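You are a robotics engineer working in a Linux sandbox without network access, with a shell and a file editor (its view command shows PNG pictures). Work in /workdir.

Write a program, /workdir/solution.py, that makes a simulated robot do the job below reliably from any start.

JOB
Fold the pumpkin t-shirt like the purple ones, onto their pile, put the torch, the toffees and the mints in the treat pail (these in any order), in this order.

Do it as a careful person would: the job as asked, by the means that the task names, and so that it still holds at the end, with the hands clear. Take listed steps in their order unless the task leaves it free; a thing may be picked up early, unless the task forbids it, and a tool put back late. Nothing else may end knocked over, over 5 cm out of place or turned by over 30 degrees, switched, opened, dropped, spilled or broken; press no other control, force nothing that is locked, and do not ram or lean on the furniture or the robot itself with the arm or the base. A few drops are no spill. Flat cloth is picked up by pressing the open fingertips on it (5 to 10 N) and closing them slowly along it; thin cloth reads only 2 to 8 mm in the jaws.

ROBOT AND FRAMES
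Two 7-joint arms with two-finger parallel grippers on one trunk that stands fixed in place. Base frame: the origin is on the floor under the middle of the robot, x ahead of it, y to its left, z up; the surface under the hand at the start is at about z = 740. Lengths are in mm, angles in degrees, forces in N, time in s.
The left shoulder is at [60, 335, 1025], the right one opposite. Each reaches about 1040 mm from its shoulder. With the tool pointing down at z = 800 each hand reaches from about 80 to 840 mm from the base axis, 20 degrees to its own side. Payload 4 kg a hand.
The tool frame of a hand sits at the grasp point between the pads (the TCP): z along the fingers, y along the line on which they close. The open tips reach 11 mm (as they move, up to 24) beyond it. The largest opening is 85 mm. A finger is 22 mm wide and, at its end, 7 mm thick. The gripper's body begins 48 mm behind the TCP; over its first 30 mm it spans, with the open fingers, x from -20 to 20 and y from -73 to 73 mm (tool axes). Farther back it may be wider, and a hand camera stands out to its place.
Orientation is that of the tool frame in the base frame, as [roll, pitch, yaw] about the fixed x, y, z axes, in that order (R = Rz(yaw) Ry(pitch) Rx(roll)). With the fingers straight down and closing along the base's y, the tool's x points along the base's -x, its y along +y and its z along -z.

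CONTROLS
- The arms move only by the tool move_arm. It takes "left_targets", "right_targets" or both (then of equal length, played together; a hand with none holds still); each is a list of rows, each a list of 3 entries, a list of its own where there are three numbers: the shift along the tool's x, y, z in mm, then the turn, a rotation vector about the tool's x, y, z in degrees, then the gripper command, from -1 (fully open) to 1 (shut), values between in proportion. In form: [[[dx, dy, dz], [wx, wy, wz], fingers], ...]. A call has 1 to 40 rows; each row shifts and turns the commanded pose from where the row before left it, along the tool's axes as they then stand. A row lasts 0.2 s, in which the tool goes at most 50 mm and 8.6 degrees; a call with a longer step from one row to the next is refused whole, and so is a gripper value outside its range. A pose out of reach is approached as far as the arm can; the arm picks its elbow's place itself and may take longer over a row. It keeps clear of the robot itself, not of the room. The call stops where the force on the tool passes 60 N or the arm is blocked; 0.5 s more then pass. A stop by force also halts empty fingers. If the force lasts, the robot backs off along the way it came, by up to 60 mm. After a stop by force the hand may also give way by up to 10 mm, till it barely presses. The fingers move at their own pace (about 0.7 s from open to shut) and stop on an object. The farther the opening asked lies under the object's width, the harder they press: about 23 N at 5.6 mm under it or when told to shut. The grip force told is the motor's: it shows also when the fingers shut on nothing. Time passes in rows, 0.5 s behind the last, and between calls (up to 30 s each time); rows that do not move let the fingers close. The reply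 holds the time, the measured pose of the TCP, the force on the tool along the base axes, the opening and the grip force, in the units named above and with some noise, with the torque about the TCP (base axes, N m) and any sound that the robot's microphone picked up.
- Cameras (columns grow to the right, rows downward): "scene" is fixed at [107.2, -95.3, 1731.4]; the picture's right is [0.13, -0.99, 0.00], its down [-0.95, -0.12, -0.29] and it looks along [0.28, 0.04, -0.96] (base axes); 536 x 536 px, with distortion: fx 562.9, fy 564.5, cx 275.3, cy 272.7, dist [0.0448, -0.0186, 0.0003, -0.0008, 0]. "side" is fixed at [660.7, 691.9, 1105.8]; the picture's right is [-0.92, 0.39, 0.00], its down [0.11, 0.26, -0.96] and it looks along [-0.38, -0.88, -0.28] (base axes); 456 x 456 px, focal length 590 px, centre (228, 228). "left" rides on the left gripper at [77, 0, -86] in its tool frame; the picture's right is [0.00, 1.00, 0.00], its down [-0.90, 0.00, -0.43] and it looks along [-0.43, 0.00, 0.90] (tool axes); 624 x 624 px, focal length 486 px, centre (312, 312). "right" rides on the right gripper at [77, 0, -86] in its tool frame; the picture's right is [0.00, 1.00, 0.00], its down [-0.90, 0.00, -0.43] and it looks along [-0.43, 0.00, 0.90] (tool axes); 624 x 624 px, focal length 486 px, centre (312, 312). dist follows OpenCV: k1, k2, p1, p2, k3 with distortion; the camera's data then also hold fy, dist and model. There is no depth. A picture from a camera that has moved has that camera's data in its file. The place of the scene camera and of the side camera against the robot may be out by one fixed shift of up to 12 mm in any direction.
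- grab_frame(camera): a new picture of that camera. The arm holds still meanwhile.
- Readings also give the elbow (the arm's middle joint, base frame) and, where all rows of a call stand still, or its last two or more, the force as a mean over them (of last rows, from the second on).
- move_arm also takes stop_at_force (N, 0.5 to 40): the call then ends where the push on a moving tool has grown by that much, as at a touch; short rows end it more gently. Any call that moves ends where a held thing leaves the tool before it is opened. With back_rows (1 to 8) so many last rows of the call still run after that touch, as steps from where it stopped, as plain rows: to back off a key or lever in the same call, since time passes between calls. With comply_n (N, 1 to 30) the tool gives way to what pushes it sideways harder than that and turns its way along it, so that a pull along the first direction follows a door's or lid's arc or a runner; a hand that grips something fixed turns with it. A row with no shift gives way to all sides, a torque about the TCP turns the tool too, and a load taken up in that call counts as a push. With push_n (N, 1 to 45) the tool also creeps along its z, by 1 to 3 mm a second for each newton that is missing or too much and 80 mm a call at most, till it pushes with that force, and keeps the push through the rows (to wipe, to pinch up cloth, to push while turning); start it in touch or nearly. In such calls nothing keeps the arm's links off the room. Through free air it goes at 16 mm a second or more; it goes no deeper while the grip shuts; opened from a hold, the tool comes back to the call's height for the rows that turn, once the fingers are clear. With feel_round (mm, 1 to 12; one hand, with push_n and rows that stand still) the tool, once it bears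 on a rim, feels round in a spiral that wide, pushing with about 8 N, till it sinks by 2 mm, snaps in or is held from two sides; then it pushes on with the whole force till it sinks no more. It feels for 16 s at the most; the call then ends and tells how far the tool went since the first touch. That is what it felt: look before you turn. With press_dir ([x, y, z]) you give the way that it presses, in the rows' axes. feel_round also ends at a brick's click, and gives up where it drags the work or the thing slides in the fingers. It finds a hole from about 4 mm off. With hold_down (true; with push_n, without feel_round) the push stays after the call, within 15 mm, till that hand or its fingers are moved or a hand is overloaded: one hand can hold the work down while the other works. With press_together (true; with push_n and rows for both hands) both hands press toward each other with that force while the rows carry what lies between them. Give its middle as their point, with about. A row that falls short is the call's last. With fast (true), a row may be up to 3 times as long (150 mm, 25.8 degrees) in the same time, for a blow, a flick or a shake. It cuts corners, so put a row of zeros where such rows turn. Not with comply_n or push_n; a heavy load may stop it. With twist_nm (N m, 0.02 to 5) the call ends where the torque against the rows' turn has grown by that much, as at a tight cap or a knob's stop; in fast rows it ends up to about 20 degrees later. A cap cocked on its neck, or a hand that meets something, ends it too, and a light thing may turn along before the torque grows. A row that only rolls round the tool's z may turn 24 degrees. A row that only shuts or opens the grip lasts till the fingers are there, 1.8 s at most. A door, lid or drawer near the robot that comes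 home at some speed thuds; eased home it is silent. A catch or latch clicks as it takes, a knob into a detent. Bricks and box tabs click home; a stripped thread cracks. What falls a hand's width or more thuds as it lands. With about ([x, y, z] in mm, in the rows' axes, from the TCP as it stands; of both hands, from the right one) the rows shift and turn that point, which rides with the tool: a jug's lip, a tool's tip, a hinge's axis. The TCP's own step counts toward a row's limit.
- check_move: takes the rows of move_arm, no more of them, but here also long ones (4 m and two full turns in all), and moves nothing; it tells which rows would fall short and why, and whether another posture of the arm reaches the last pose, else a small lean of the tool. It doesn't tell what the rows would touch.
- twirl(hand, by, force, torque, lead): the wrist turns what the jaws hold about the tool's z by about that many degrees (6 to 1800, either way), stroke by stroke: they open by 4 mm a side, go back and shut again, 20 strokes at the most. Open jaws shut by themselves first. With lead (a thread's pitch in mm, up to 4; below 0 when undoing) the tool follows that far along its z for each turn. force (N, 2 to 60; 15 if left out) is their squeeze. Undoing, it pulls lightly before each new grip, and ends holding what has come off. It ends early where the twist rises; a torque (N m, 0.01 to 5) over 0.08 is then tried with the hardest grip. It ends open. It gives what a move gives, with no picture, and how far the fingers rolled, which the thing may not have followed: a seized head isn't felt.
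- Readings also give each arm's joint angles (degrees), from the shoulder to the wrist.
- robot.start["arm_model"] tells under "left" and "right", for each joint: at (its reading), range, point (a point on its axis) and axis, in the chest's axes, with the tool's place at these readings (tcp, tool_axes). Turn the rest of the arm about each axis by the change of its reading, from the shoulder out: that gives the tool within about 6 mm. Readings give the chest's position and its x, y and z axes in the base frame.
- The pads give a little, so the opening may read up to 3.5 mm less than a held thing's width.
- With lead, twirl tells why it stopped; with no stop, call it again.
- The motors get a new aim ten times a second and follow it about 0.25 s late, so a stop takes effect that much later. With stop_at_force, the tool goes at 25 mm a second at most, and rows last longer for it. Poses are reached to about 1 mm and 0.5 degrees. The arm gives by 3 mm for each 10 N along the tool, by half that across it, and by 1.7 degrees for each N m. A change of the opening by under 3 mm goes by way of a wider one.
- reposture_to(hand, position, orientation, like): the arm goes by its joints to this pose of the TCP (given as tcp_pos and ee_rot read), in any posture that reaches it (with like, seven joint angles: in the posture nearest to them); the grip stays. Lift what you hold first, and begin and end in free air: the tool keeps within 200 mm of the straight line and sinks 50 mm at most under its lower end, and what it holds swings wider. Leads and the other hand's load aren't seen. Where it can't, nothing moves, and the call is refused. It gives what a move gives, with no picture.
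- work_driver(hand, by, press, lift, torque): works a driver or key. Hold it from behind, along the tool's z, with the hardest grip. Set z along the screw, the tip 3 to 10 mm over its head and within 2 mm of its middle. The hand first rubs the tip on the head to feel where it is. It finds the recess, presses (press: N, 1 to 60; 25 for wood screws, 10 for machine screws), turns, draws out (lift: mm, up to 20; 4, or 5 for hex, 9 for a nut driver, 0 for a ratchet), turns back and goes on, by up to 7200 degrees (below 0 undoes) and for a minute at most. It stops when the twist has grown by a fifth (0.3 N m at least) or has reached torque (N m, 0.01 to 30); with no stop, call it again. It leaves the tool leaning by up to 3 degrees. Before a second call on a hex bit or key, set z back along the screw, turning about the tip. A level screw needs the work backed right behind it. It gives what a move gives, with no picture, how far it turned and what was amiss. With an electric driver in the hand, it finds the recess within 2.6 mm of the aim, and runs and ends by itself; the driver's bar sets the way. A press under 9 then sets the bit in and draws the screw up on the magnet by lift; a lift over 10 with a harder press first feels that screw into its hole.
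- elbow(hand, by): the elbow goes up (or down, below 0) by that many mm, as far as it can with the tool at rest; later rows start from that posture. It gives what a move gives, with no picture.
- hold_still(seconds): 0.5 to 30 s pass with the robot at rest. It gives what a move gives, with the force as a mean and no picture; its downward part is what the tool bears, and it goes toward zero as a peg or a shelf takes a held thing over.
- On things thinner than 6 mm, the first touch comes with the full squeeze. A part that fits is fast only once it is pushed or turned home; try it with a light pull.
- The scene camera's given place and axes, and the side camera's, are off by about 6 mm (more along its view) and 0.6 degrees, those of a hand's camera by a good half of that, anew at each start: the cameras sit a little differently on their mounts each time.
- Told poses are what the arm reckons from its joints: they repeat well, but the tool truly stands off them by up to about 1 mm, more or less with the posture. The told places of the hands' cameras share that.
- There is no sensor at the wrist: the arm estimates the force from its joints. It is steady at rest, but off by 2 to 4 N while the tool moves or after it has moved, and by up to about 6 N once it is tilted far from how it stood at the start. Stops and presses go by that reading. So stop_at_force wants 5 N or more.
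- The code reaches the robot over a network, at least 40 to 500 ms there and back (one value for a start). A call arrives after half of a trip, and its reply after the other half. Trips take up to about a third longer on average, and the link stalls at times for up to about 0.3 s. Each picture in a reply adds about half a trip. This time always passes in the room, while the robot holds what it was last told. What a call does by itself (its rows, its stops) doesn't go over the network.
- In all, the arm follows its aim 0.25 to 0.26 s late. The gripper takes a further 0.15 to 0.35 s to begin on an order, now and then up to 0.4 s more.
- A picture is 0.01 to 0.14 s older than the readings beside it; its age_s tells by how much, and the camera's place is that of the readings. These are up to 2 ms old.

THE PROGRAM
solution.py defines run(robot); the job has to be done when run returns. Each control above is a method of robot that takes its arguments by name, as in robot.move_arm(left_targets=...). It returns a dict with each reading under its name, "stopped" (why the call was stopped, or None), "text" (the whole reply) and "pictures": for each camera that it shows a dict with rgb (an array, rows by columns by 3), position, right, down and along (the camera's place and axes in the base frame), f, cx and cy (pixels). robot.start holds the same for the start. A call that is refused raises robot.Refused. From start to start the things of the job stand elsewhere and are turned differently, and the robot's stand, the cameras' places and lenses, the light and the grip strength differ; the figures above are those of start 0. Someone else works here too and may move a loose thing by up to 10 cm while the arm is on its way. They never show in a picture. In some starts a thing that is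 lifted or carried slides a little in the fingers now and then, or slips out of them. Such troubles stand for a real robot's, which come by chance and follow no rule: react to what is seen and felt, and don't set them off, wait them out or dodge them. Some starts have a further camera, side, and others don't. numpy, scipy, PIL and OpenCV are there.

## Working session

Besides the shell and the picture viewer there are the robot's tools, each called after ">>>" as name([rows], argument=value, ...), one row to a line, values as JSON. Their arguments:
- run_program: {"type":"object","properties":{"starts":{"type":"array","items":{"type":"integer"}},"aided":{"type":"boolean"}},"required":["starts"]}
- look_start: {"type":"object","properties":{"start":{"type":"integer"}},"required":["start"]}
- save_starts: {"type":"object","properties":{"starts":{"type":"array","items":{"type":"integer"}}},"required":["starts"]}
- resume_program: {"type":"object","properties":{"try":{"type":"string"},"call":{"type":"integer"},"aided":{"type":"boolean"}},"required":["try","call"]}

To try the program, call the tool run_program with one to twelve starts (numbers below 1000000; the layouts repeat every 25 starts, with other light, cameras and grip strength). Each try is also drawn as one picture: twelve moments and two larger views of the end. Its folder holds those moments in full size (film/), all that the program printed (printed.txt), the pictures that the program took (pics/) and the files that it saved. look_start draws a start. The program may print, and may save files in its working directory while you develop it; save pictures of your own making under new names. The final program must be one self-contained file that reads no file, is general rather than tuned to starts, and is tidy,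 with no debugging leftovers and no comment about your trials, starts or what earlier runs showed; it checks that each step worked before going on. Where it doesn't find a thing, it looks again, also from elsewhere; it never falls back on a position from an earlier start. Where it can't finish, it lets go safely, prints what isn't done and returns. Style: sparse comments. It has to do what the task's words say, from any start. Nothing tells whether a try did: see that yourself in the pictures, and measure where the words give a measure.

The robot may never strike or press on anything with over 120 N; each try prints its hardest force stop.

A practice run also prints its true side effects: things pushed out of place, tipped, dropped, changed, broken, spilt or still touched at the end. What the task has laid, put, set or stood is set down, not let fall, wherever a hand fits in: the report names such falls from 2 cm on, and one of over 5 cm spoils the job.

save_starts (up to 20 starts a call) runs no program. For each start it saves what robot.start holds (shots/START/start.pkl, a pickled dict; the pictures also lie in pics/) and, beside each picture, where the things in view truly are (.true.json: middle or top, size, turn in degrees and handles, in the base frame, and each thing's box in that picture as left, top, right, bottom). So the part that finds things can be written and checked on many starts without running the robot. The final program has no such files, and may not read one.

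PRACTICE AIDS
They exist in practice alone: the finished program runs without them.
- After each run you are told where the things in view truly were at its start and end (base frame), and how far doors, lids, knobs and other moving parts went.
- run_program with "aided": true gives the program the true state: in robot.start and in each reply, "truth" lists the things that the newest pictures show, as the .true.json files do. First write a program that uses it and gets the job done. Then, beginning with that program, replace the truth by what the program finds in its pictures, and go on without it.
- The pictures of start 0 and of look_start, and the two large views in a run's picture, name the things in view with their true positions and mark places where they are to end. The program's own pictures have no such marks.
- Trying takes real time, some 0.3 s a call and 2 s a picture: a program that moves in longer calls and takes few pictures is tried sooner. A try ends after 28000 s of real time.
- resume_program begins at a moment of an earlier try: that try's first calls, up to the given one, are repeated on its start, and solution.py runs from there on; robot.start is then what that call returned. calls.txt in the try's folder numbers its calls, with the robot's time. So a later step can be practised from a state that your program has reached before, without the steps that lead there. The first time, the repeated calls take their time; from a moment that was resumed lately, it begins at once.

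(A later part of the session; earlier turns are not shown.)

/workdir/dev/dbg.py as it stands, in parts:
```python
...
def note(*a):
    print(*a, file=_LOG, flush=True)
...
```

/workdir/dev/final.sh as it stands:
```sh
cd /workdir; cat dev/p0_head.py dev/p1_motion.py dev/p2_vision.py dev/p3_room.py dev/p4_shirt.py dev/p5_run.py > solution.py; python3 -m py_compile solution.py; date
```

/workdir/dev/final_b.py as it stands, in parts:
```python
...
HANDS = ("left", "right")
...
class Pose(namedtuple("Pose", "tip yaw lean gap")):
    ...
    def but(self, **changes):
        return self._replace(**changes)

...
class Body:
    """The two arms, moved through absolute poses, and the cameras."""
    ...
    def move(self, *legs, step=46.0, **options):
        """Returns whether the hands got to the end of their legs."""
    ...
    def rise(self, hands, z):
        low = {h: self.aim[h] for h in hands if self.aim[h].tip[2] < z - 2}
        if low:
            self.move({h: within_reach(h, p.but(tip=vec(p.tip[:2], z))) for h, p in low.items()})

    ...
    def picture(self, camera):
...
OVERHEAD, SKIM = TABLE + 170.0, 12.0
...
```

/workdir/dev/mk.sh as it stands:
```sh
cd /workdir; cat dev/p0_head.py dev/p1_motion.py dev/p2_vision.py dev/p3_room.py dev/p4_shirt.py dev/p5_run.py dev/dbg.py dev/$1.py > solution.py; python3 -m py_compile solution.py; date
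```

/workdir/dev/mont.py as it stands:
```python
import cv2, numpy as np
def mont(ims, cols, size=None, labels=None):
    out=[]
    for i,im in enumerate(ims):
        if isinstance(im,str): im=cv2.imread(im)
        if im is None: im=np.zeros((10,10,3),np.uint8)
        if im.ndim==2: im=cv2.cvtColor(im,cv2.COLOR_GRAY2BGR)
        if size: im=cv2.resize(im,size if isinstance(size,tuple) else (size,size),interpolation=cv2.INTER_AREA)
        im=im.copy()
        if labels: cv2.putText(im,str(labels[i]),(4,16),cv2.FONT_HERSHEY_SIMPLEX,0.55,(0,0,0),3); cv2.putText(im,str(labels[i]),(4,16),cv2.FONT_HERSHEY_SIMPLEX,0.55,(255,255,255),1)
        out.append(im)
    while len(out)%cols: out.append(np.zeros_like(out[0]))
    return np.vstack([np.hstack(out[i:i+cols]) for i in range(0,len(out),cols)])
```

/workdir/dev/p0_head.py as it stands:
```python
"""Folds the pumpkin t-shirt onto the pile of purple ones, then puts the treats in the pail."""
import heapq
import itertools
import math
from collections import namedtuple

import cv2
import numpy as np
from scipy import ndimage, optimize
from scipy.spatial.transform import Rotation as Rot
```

```bash
cd /workdir; cut -c1-300 runs/034_start2182/log.txt; python3 - <<'E'
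import cv2,sys,glob
sys.path.insert(0,'dev')
from mont import mont
fs=sorted(glob.glob('runs/034_start2182/pics/*.png'))[-7:]
cv2.imwrite('viz/m.png',mont([cv2.imread(f) for f in fs],4,470,[f.split('/')[-1] for f in fs]))
E
```

```text
clock: 326.3
left_tcp_pos: [383.9, 55.5, 769.5]
left_ee_rot: [-178.8, -27.2, -99.2]
left_wrist_force: [1.5, -0.9, 11.8]
left_ft_torque: [0.1, -0.17, 0.2]
left_finger_gap: 2.8
left_grasp_force: 23.0
left_joint angles: [-10.8, 52.7, -47.6, 121.2, 44.4, 13.7, 35.6]
left_elbow: [384.0, 399.9, 1284.1]
right_tcp_pos: [392.2, -85.0, 769.7]
right_ee_rot: [179.2, -27.5, 101.9]
right_wrist_force: [2.2, -2.2, 12.3]
right_ft_torque: [0.2, -0.14, -0.06]
right_finger_gap: 3.5
right_grasp_force: 24.0
right_joint angles: [-22.0, 60.7, -59.7, 119.7, 57.5, 25.8, 31.2]
right_elbow: [395.0, -474.1, 1235.1]
left joints allow a turn about the tool's z of: [170.0, -320.0]
right joints allow a turn about the tool's z of: [320.0, -160.0]
chest position: [-0.1, 0.0, 1024.9]
chest axes: [[1.0, 0.0, 0.0003], [0.0, 1.0, 0.0], [-0.0003, 0.0, 1.0]]
None
#1 pic 1 left 
#2 pic 2 right 
#3 [328.4 817s]  l:[379,47,752] y-99 l[-4,-27] F[0.6,-1.4,0.3] g2.8 j[-12,53,-49,121,44,16,36] r:[388,-75,752] y102 l[-5,27] F[0.4,-0.6,-0.8] g3.1 j[-22,60,-61,120,56,27,32] 
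clock: 328.4
left_tcp_pos: [380.9, 57.4, 773.4]
left_ee_rot: [-179.6, -27.0, -98.8]
left_wrist_force: [0.6, -1.4, 0.3]
left_ft_torque: [0.27, 0.1, 0.08]
left_finger_gap: 2.8
left_grasp_force: 24.0
left_joint angles: [-11.7, 52.6, -49.0, 121.1, 43.5, 15.5, 35.9]
left_elbow: [383.0, 403.9, 1284.0]
right_tcp_pos: [389.7, -86.1, 773.8]
right_ee_rot: [179.9, -27.3, 101.6]
right_wrist_force: [0.4, -0.6, -0.8]
right_ft_torque: [0.06, 0.01, -0.13]
right_finger_gap: 3.1
right_grasp_force: 24.0
right_joint angles: [-22.3, 60.5, -60.8, 119.6, 56.3, 27.2, 31.6]
right_elbow: [393.2, -476.0, 1236.9]
left joints allow a turn about the tool's z of: [170.0, -320.0]
right joints allow a turn about the tool's z of: [320.0, -160.0]
chest position: [0.1, 0.0, 1024.9]
chest axes: [[1.0, 0.0, 0.0], [0.0, 1.0, 0.0], [0.0, 0.0, 1.0]]
#4 pic 3 left 
#5 [331.4 838s] open l:[379,47,752] y-99 l[-4,-27] F[1.3,-1.3,-0.8] g44.8 j[-12,53,-49,121,44,16,36] r:[388,-75,753] y102 l[-6,27] F[0.4,-1.4,0.4] g44.8 j[-22,60,-61,119,56,28,32] 
#6 pic 4 left 
#7 [333.6 850s] rise l:[382,46,904] y-99 l[-4,-27] F[-1.0,-0.3,-2.1] g44.8 j[-26,42,-75,113,28,41,42] r:[389,-73,904] y102 l[-5,26] F[0.7,0.2,-1.3] g44.8 j[-32,51,-84,112,37,49,38] 
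#8 [335.9 852s]  l:[382,46,904] y-99 l[-4,-27] F[-0.5,1.0,-1.4] g85.0 j[-26,43,-75,113,28,41,42] 
0.0
#9 pic 5 left 
#10 [340.0 856s]  l:[382,46,904] y-99 l[-4,-27] F[0.2,0.0,-1.6] g0.0 j[-26,43,-75,113,28,41,42] 
18.5
#11 pic 6 left 
#12 [343.9 861s]  l:[382,46,904] y-99 l[-4,-27] F[-0.5,-1.2,-0.9] g85.0 j[-26,43,-75,113,28,41,42] 
0.1
#13 pic 7 left 
```

View /workdir/viz/m.png

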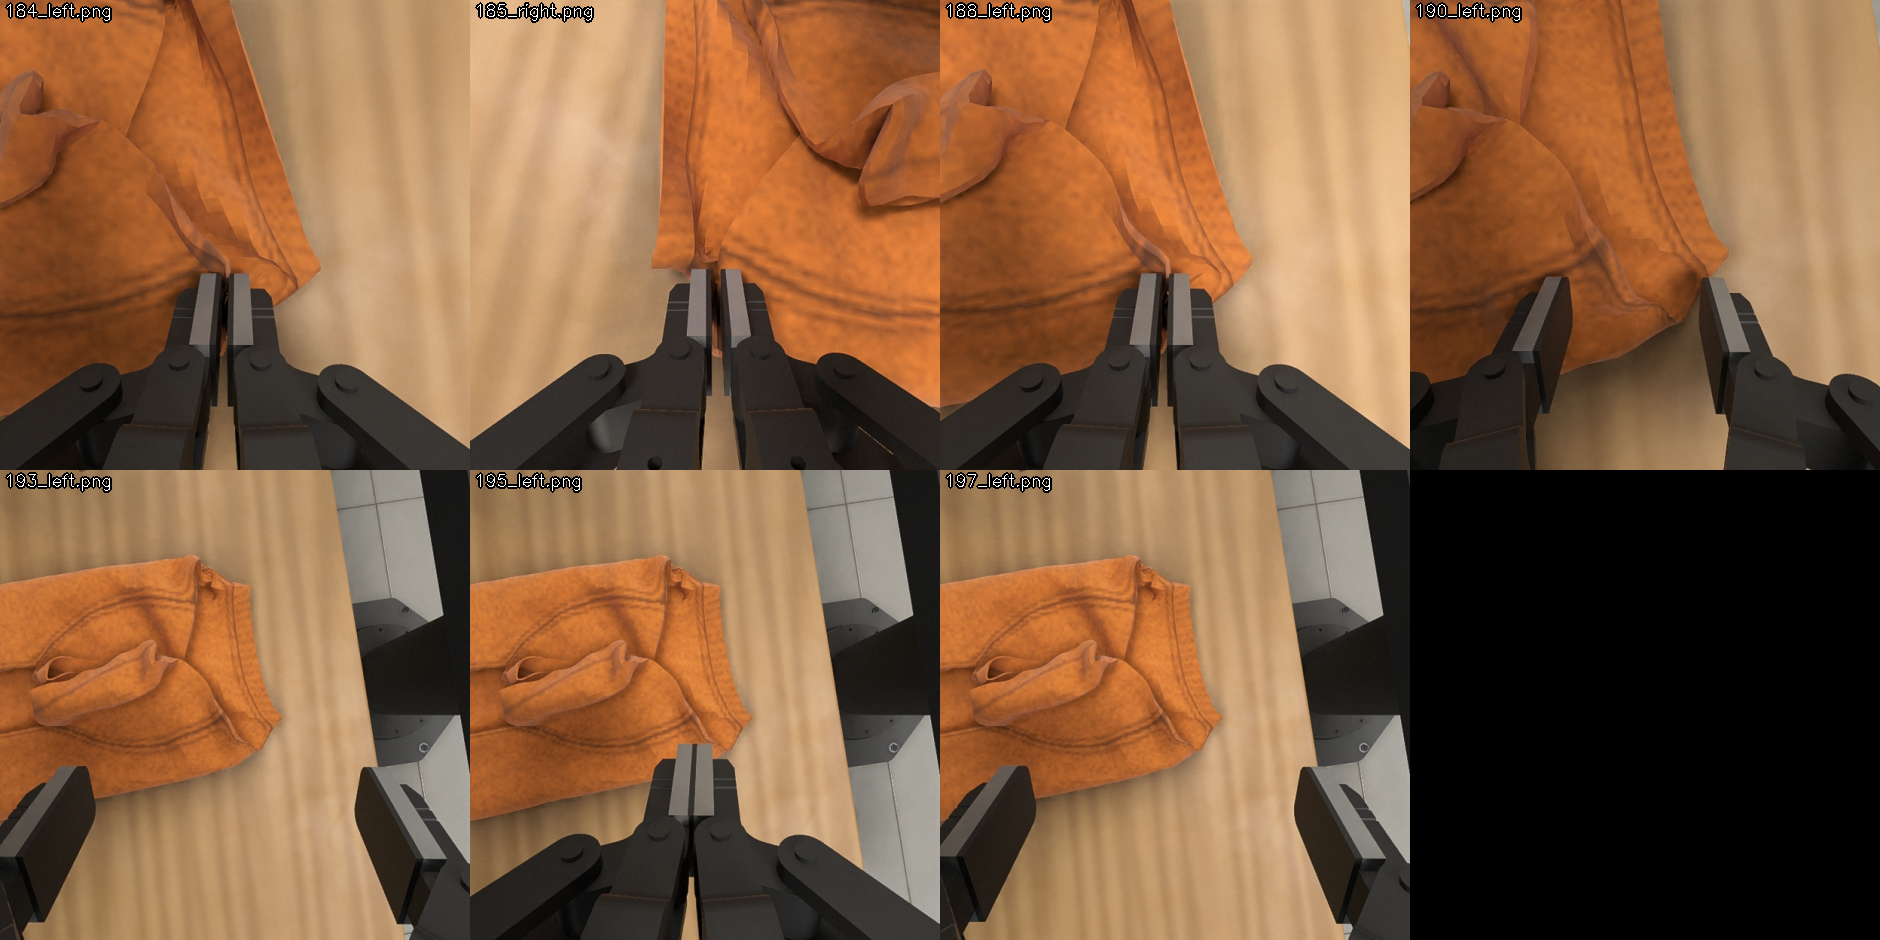

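```bash
cd /workdir; cp dev/e23.py dev/e25.py; cat >> dev/e25.py <<'E'
def run(robot):
    note(robot.start["text"]); note(robot.start["stopped"])
    body = Body(robot)
    body.picture("left"); body.picture("right"); body.picture("scene")
    body.move({h: body.aim[h].but(gap=26.0) for h in HANDS}); note(body.state["text"])
    body.picture("left")
    body.rise(HANDS, OVERHEAD)
    for g in (85.0, 0.0, 85.0):
        body.move({"left": body.aim["left"].but(gap=g), "rows": 6}); note(body.state["left_grasp_force"])
        body.picture("left")
E
sh dev/mk.sh e25
```

```text
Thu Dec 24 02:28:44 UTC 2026
```

>>> resume_program(try="033_start2182", call=149, aided=true)

```text
start 2182: the program ran to its end; ended at 346 s after 12 calls; force stops 1, the hardest at 60 N; side effects: none; picture: runs/035_start2182/film.png
truly, at the start (base frame, mm): pumpkin t-shirt middle [547.0, -256.0, 775.0], its own corners (two of the hem, then the upper outer ends) [[503.0, -244.0, 743.0], [538.0, -265.0, 741.0], [563.0, -340.0, 741.0], [566.0, -153.0, 741.0]], the middle of its top edge [602.0, -262.0, 746.0], 20% lying open; torch middle [328.0, 178.0, 782.0], turned 152.0 degrees; treat pail top [628.0, 197.0, 744.0], turned -98.0 degrees; toffees middle [431.0, 145.0, 755.0], turned 169.0 degrees; mints middle [520.0, 10.0, 752.0], turned 24.0 degrees; treat pail middle [628.0, 197.0, 790.0], turned -98.0 degrees
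truly, at the end (base frame, mm): pumpkin t-shirt middle [550.0, -11.0, 749.0], its own corners (two of the hem, then the upper outer ends) [[762.0, 23.0, 766.0], [769.0, -19.0, 758.0], [437.0, -26.0, 757.0], [431.0, -37.0, 778.0]], the middle of its top edge [352.0, -26.0, 742.0], 51% lying open; torch middle [435.0, 314.0, 782.0], turned 150.0 degrees; treat pail top [627.0, 374.0, 744.0], turned -101.0 degrees; toffees middle [480.0, 394.0, 755.0], turned 161.0 degrees; mints middle [772.0, 320.0, 752.0], turned 29.0 degrees; treat pail middle [627.0, 374.0, 790.0], turned -101.0 degrees
```

```bash
cd /workdir; sh dev/final.sh; cmp solution.py dev/final_b.py && echo same; cut -c1-400 runs/035_start2182/log.txt; ls runs/035_start2182/pics | tail -20; cat dev/e25*
```

```text
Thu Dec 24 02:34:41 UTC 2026
same
clock: 328.0
left_tcp_pos: [408.2, 61.4, 840.0]
left_ee_rot: [-179.6, -27.0, -98.8]
left_wrist_force: [0.1, -0.9, -2.0]
left_ft_torque: [0.26, 0.05, 0.27]
left_finger_gap: 2.4
left_grasp_force: 23.0
left_joint angles: [-20.0, 50.5, -62.3, 114.5, 36.3, 30.8, 41.4]
left_elbow: [359.0, 447.9, 1297.1]
right_tcp_pos: [416.5, -85.5, 838.5]
right_ee_rot: [179.9, -27.2, 101.6]
right_wrist_force: [0.4, 0.1, -0.4]
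right_ft_torque: [-0.1, 0.06, -0.09]
right_finger_gap: 3.1
right_grasp_force: 24.0
right_joint angles: [-26.7, 58.4, -71.6, 112.8, 46.3, 40.0, 38.7]
right_elbow: [373.0, -499.1, 1250.1]
left joints allow a turn about the tool's z of: [170.0, -300.0]
right joints allow a turn about the tool's z of: [310.0, -160.0]
chest position: [0.1, 0.0, 1024.9]
chest axes: [[1.0, 0.0, 0.0], [0.0, 1.0, 0.0], [0.0, 0.0, 1.0]]
stops so far: 1, the hardest at 60 N
stopped in row 5 (right hand): the force on the tool passed its limit at 60 N (the readings are from after the stop); the commanded pose is now the measured one
stopped in row 5 (right hand): the force on the tool passed its limit at 60 N (the readings are from after the stop); the commanded pose is now the measured one
#1 pic 1 left 
#2 pic 2 right 
#3 pic 3 scene 
#4 [331.7 104s]  l:[407,51,819] y-99 l[-3,-26] F[0.9,-0.7,-1.0] g25.5 j[-20,50,-62,114,36,31,41] r:[414,-75,817] y102 l[-5,27] F[0.4,-1.1,0.3] g26.2 j[-27,58,-72,113,46,40,39] 
clock: 331.7
left_tcp_pos: [408.2, 61.2, 840.0]
left_ee_rot: [-179.4, -26.5, -98.9]
left_wrist_force: [0.9, -0.7, -1.0]
left_mean force: [0.84, -0.95, -1.14]
left_ft_torque: [0.38, 0.08, 0.24]
left_finger_gap: 25.5
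left_grasp_force: 0.1
left_joint angles: [-19.5, 50.1, -62.0, 114.5, 36.4, 30.8, 41.1]
left_elbow: [358.0, 444.9, 1299.0]
right_tcp_pos: [416.6, -85.4, 838.5]
right_ee_rot: [179.9, -27.3, 101.6]
right_wrist_force: [0.4, -1.1, 0.3]
right_mean force: [0.33, -1.14, 0.09]
right_ft_torque: [-0.02, -0.05, -0.13]
right_finger_gap: 26.2
right_grasp_force: 0.0
right_joint angles: [-26.7, 58.5, -71.6, 112.8, 46.3, 40.0, 38.7]
right_elbow: [373.0, -499.1, 1250.1]
left joints allow a turn about the tool's z of: [170.0, -300.0]
right joints allow a turn about the tool's z of: [310.0, -160.0]
chest position: [0.1, 0.0, 1024.9]
chest axes: [[1.0, 0.0, 0.0], [0.0, 1.0, 0.0], [0.0, 0.0, 1.0]]
stops so far: 1, the hardest at 60 N
#5 pic 4 left 
#6 [333.8 109s] rise l:[407,50,910] y-99 l[-3,-26] F[-0.7,0.7,-1.5] g25.5 j[-26,44,-74,108,27,44,44] r:[415,-75,910] y102 l[-5,27] F[0.4,-0.1,-0.3] g26.2 j[-31,52,-82,107,36,52,42] 
#7 [337.3 112s]  l:[407,50,910] y-99 l[-3,-26] F[-0.7,0.6,-1.0] g85.0 j[-26,44,-74,108,27,44,44] 
0.0
#8 pic 5 left 
#9 [341.4 117s]  l:[407,50,910] y-99 l[-3,-26] F[-0.6,-0.6,-1.0] g0.0 j[-26,44,-74,108,27,44,44] 
18.1
#10 pic 6 left 
#11 [345.3 122s]  l:[407,50,910] y-99 l[-3,-26] F[-0.2,-0.7,-1.0] g85.0 j[-26,44,-74,108,27,44,44] 
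0.0
#12 pic 7 left 
186_left.json
186_left.png
187_right.json
187_right.png
188_scene.json
188_scene.png
190_left.json
190_left.png
193_left.json
193_left.png
195_left.json
195_left.png
197_left.json
197_left.png
def describe(tag, outline, frame):
    o = frame.local(outline)
    span = [[round(furthest(o[abs(o[:, 0] - s) < 3], k * 90)[1]) for s in (50, 100, 160, 220, 300, 400) if (abs(o[:, 0] - s) < 3).any()] for k in (1, -1)]
    note("SHIRT", tag, frame.origin.round(), f"a{frame.angle:.1f} L{o[:, 0].min():.0f}..{o[:, 0].max():.0f} W{o[:,1].max():.0f},{o[:,1].min():.0f}", span)
def bx(b, g=None):
    return f"{(g.local(b.frame.origin) if g else b.frame.origin).round()} a{b.frame.angle - (g.angle if g else 0):.1f} {b.size[0]:.0f}x{b.size[1]:.0f} f{cv2.contourArea(b.cloth.outline.astype(np.float32)) / np.prod(b.size):.2f}"
_une = unevenness
def unevenness(f, c):
    r = _une(f, c); describe(f"u{r:.1f} A{c.area // 1000}", c.outline, f); return r
_half = Shirt.fold_half
def _lhalf(self, f, o, d): describe("sides", o, f); return _half(self, f, o, d)
Shirt.fold_half = _lhalf
_near = Shirt.packet_near
def _lnear(self, place, level):
    p = _near(self, place, level); g = GOAL[0]
    note("SHIRT packet", bx(p, g), "purple", len(p.cloth.purple), g and len(p.cloth.purple) and np.percentile(g.local(p.cloth.purple)[:, 1], 1).round()); return p
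GOAL = [None]
_sq = Shirt.square_up
def _lsq(self, place, goal):
    GOAL[0] = goal; r = _sq(self, place, goal); note("SHIRT neat", r, goal); return r
Shirt.square_up = _lsq
_fs = Shirt.fold_side
def _lfs(self, f, o, side, *e):
    describe(f"one {side} {np.round(e)}", o, f)
    return _fs(self, f, o, side, *e)
Shirt.fold_side = _lfs
Shirt.packet_near = _lnear
_ln = Shirt.holds_both_halves
def _lln(self, held, outward):
    r = _ln(self, held, outward); note("SHIRT both", r, Frame(held.tip[:2] + 26 * unit(outward), outward), self.body.gap("right")); return r
Shirt.holds_both_halves = _lln
def run(robot):
    note(robot.start["text"]); note(robot.start["stopped"])
    body = Body(robot)
    body.picture("left"); body.picture("right"); body.picture("scene")
    body.move({h: body.aim[h].but(gap=26.0) for h in HANDS}); note(body.state["text"])
    body.picture("left")
    body.rise(HANDS, OVERHEAD)
    for g in (85.0, 0.0, 85.0):
        body.move({"left": body.aim["left"].but(gap=g), "rows": 6}); note(body.state["left_grasp_force"])
        body.picture("left")
```

```bash
cd /workdir; cat dev/p0_head* dev/p1_motion*
```

```text
"""Folds the pumpkin t-shirt onto the pile of purple ones, then puts the treats in the pail."""
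import heapq
import itertools
import math
from collections import namedtuple

import cv2
import numpy as np
from scipy import ndimage, optimize
from scipy.spatial.transform import Rotation as Rot

# ---------------------------------------------------------------- geometry

TABLE = 740.0
UP = np.array([0.0, 0.0, 1.0])


class Failed(Exception):
    pass


def vec(*parts):
    return np.hstack(parts).astype(float)


def unit(degrees):
    return np.array([math.cos(math.radians(degrees)), math.sin(math.radians(degrees))])


def heading(v):
    return math.degrees(math.atan2(v[1], v[0]))


def wrap(angle, period=360.0):
    return (angle + period / 2) % period - period / 2


def norm(v):
    return float(np.linalg.norm(v))


def furthest(points, angle):
    if not len(points):
        raise Failed("the shirt does not lie as expected")
    return points[np.argmax(points @ unit(angle))]


def off_segment(point, a, b):
    t = np.clip((point - a) @ (b - a) / max((b - a) @ (b - a), 1e-9), 0, 1)
    return norm(a + t * (b - a) - point)


class Frame(namedtuple("Frame", "origin angle")):
    def axes(self):
        return np.array([unit(self.angle), unit(self.angle + 90)])

    def local(self, points):
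        return (np.asarray(points, float) - self.origin) @ self.axes().T

    def world(self, *point):
        return self.origin + vec(*point) @ self.axes()


# ---------------------------------------------------------------- arms

HANDS = ("left", "right")
SIDE = {"left": 1, "right": -1}
SHOULDER = {"left": np.array([60.0, 335.0, 1025.0]), "right": np.array([60.0, -335.0, 1025.0])}
UPPER_ARM, FOREARM, WRIST, TIP = 421.0, 314.0, 310.0, 24.0
CAMERA, CAMERA_TILT = np.array([77.0, 0.0, -86.0]), 25.5
OPEN = 85.0


def tip_reach(gap):
    """How far the fingertips stand beyond the TCP at this opening."""
    return math.sqrt(56.7 ** 2 - (gap / 2 - 5.5) ** 2) - 32.0


class Pose(namedtuple("Pose", "tip yaw lean gap")):
    """Place of the shut fingertips, heading of the camera side, lean of the fingers, opening."""

    def rot(self):
        tilt = Rot.from_rotvec([self.lean[1], -self.lean[0], 0.0], degrees=True)
        return tilt * Rot.from_euler("xz", [180.0, self.yaw], degrees=True)

    def axis(self):
        c, s = unit(norm(self.lean))
        return vec(s * unit(heading(self.lean)), -c)

    def tcp(self):
        return self.tip - TIP * self.axis()

    def but(self, **changes):
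        return self._replace(**changes)

    def moved(self, *shift):
        return self._replace(tip=self.tip + vec(*shift))

    def opened(self, gap):
        """The same place for the fingertips at another opening."""
        return self._replace(tip=self.tip + (TIP - tip_reach(gap)) * self.axis(), gap=gap)

    def toward(self, other, t):
        return Pose(*(a + (b - a) * t for a, b in zip(self, other)))

    def distance(self, other):
        return norm(self.tip - other.tip) + abs(self.yaw - other.yaw) + norm(self.lean - other.lean)


def pose(tip, yaw=0.0, lean=(0.0, 0.0), gap=0.0):
    return Pose(vec(tip), float(yaw), vec(lean), float(gap))


def azimuth(hand, point):
    return heading(np.asarray(point)[:2] - SHOULDER[hand][:2])


def reaches(hand, p):
    """Whether the arm gets there with the elbow up and some room to its limits."""
    arm = p.tip - (TIP + WRIST) * p.axis() - SHOULDER[hand]
    d = norm(arm)
    if not 268.0 < d < 712.0 or abs(p.yaw - azimuth(hand, p.tip)) > 155.0:
        return False
    along = arm / d
    above = UP - along * along[2]
    a = (UPPER_ARM ** 2 - FOREARM ** 2 + d * d) / (2 * d)
    elbow = along * a + above / norm(above) * math.sqrt(UPPER_ARM ** 2 - a * a)
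    return (arm - elbow) @ p.axis() > FOREARM * math.cos(math.radians(107.0))


def within_reach(hand, p, way=None, most=76.0):
    """The pose, leant along the heading `way` as little as its reach demands."""
    way = unit(azimuth(hand, p.tip) if way is None else way)
    for extra in sorted(np.arange(-40.0, 76.0, 2.5), key=abs):
        leant = p.but(lean=p.lean + way * extra)
        if norm(leant.lean) <= most and reaches(hand, leant):
            return leant
    raise Failed(f"the {hand} hand cannot reach {np.round(p.tip)}")


def look_pose(hand, target, height, yaw=None, tilt=0.0, above=9.0):
    """Puts the camera `height` over the table with the target `above` degrees over the picture's middle."""
    ray = vec(math.sin(math.radians(above - CAMERA_TILT)), 0, math.cos(math.radians(above - CAMERA_TILT)))
    way = azimuth(hand, target)
    yaw = way if yaw is None else yaw
    for extra in sorted(np.arange(-30.0, 50.0, 2.0), key=abs):
        p = pose((0, 0, 0), yaw, unit(yaw) * (CAMERA_TILT + tilt) + unit(way) * extra, OPEN)
        sight = p.rot().apply(ray)
        camera = vec(target[:2], TABLE) + sight * height / sight[2]
        p = p.but(tip=camera - p.tcp() - p.rot().apply(CAMERA))
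        if reaches(hand, p):
            return p
    raise Failed(f"the {hand} hand cannot look at {np.round(target)}")


class Body:
    """The two arms, moved through absolute poses, and the cameras."""

    def __init__(self, robot):
        self.robot = robot
        self.state = robot.start
        self.tips = {hand: [] for hand in HANDS}
        self.aim = {}
        for hand in HANDS:
            yaw = azimuth(hand, self.state[hand + "_tcp_pos"]) - SIDE[hand] * self.state[hand + "_joint angles"][6]
            self.aim[hand] = self.measured(hand, pose((0, 0, 0), yaw, gap=min(self.gap(hand), OPEN)))

    def gap(self, hand):
        return self.state[hand + "_finger_gap"]

    def measured(self, hand, like):
        rot = Rot.from_euler("xyz", self.state[hand + "_ee_rot"], degrees=True)
        axis = rot.apply(UP)
        lean = unit(heading(axis)) * math.degrees(math.acos(np.clip(-axis[2], -1, 1)))
        upright = Rot.from_rotvec([-lean[1], lean[0], 0.0], degrees=True) * rot
        yaw = like.yaw + wrap(heading(upright.apply([1.0, 0.0, 0.0])) - like.yaw)
        return pose(vec(self.state[hand + "_tcp_pos"]) + TIP * axis, yaw, lean, like.gap)

    def paths(self, legs, step):
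        """Each leg maps hands to poses; "rows" gives its least duration."""
        now = {h: self.aim[h] for h in HANDS if any(h in leg for leg in legs)}
        paths = {h: [] for h in now}
        for leg in legs:
            rows = leg.get("rows", 1)
            for h, a in now.items():
                b = leg.get(h, a)
                turn = math.hypot(b.yaw - a.yaw, norm(b.lean - a.lean))
                turn = max(turn, math.degrees((a.rot().inv() * b.rot()).magnitude()))
                rows = max(rows, math.ceil(turn / 7.4), math.ceil(norm(b.tcp() - a.tcp()) / step))
            for h, a in now.items():
                now[h] = leg.get(h, a)
                paths[h] += [a.toward(now[h], k / rows) for k in range(1, rows + 1)]
        return paths

    def rows(self, hand, path):
        rows, a = [], self.aim[hand]
        for b in path:
            back = a.rot().inv()
            rows.append([back.apply(b.tcp() - a.tcp()).tolist(), (back * b.rot()).as_rotvec(degrees=True).tolist(),
                         float(np.clip(1 - 2 * b.gap / OPEN, -1, 1))])
            a = b
        return rows

    def move(self, *legs, step=46.0, **options):
        """Returns whether the hands got to the end of their legs."""
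        paths = self.paths(legs, step)
        for first in range(0, len(next(iter(paths.values()))), 40):
            part = {h: path[first:first + 40] for h, path in paths.items()}
            self.state = self.robot.move_arm(**{h + "_targets": self.rows(h, p) for h, p in part.items()}, **options)
            arrived = not self.state["stopped"]
            for h, path in part.items():
                actual = self.measured(h, path[-1])
                short = actual.distance(path[-1]) > 14.0
                if self.state["stopped"]:
                    actual = actual.but(gap=min(path, key=actual.distance).gap)
                exact = not (short or self.state["stopped"] or "out of reach" in self.state["text"])
                self.aim[h] = path[-1] if exact else actual
                arrived = arrived and not short
            if not arrived:
                return False
        return True

    def settle(self, hand, p):
        """Goes to the pose by the joints, with the elbow up and out."""
        turn = -SIDE[hand] * azimuth(hand, p.tip)
        like = [turn - 45.0, 45.0, -55.0, 85.0, 30.0, 70.0, -turn - SIDE[hand] * p.yaw - 10.0]
        try:
            self.state = self.robot.reposture_to(hand=hand, position=p.tcp().tolist(), like=like,
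                                                 orientation=p.rot().as_euler("xyz", degrees=True).tolist())
        except self.robot.Refused:
            return
        self.aim[hand] = self.measured(hand, p.but(gap=self.aim[hand].gap))

    def keep_elbow_out(self, hand):
        """An arm that reaches across leaves room for the other one."""
        q = self.state[hand + "_joint angles"]
        if q[0] > 10.0 and q[2] > -22.0:
            self.settle(hand, self.aim[hand])

    def travel(self, goals):
        """Moves through free air; an arm that is badly bent or does not get there goes by its joints."""
        for hand, p in goals.items():
            q, now = self.state[hand + "_joint angles"], self.aim[hand]
            bent = q[1] < 4.0 or q[0] < -80.0 and now.distance(p) > 150 or q[2] > 0.0 or abs(q[4]) > 125.0
            if (bent or abs(now.yaw - p.yaw) > 185.0) and min(now.tip[2], p.tip[2]) > TABLE + 150:
                self.settle(hand, p)
        if not self.move(goals):
            for hand, p in goals.items():
                if self.aim[hand].distance(p) > 14.0:
                    self.rise([hand], TABLE + 230)
                    self.settle(hand, within_reach(hand, p.moved(0, 0, max(0.0, TABLE + 230 - p.tip[2]))))
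                    if not self.move({hand: p}):
                        raise Failed(f"the {hand} hand does not get to {np.round(p.tip)}")

    def rise(self, hands, z):
        low = {h: self.aim[h] for h in hands if self.aim[h].tip[2] < z - 2}
        if low:
            self.move({h: within_reach(h, p.but(tip=vec(p.tip[:2], z))) for h, p in low.items()})

    def open(self, hands, gap):
        """Opens the fingers on the spot; says whether they got there."""
        here = {h: self.aim[h].but(gap=gap) for h in hands}
        for _ in range(3):
            self.move(here, {**here, "rows": 2})
            if all(self.gap(h) > gap - 2.0 for h in hands):
                return True
        return False

    def picture(self, camera):
        pic = self.robot.grab_frame(camera=camera)["pictures"][camera]
        pic = {**pic, "hand": camera in HANDS}
        if camera not in HANDS:
            return pic
        if self.gap(camera) > OPEN - 1 and len(self.tips[camera]) < 7:
            self.tips[camera] += fingertips(pic)
        return remounted(pic, np.median(self.tips[camera], 0)) if self.tips[camera] else pic
```

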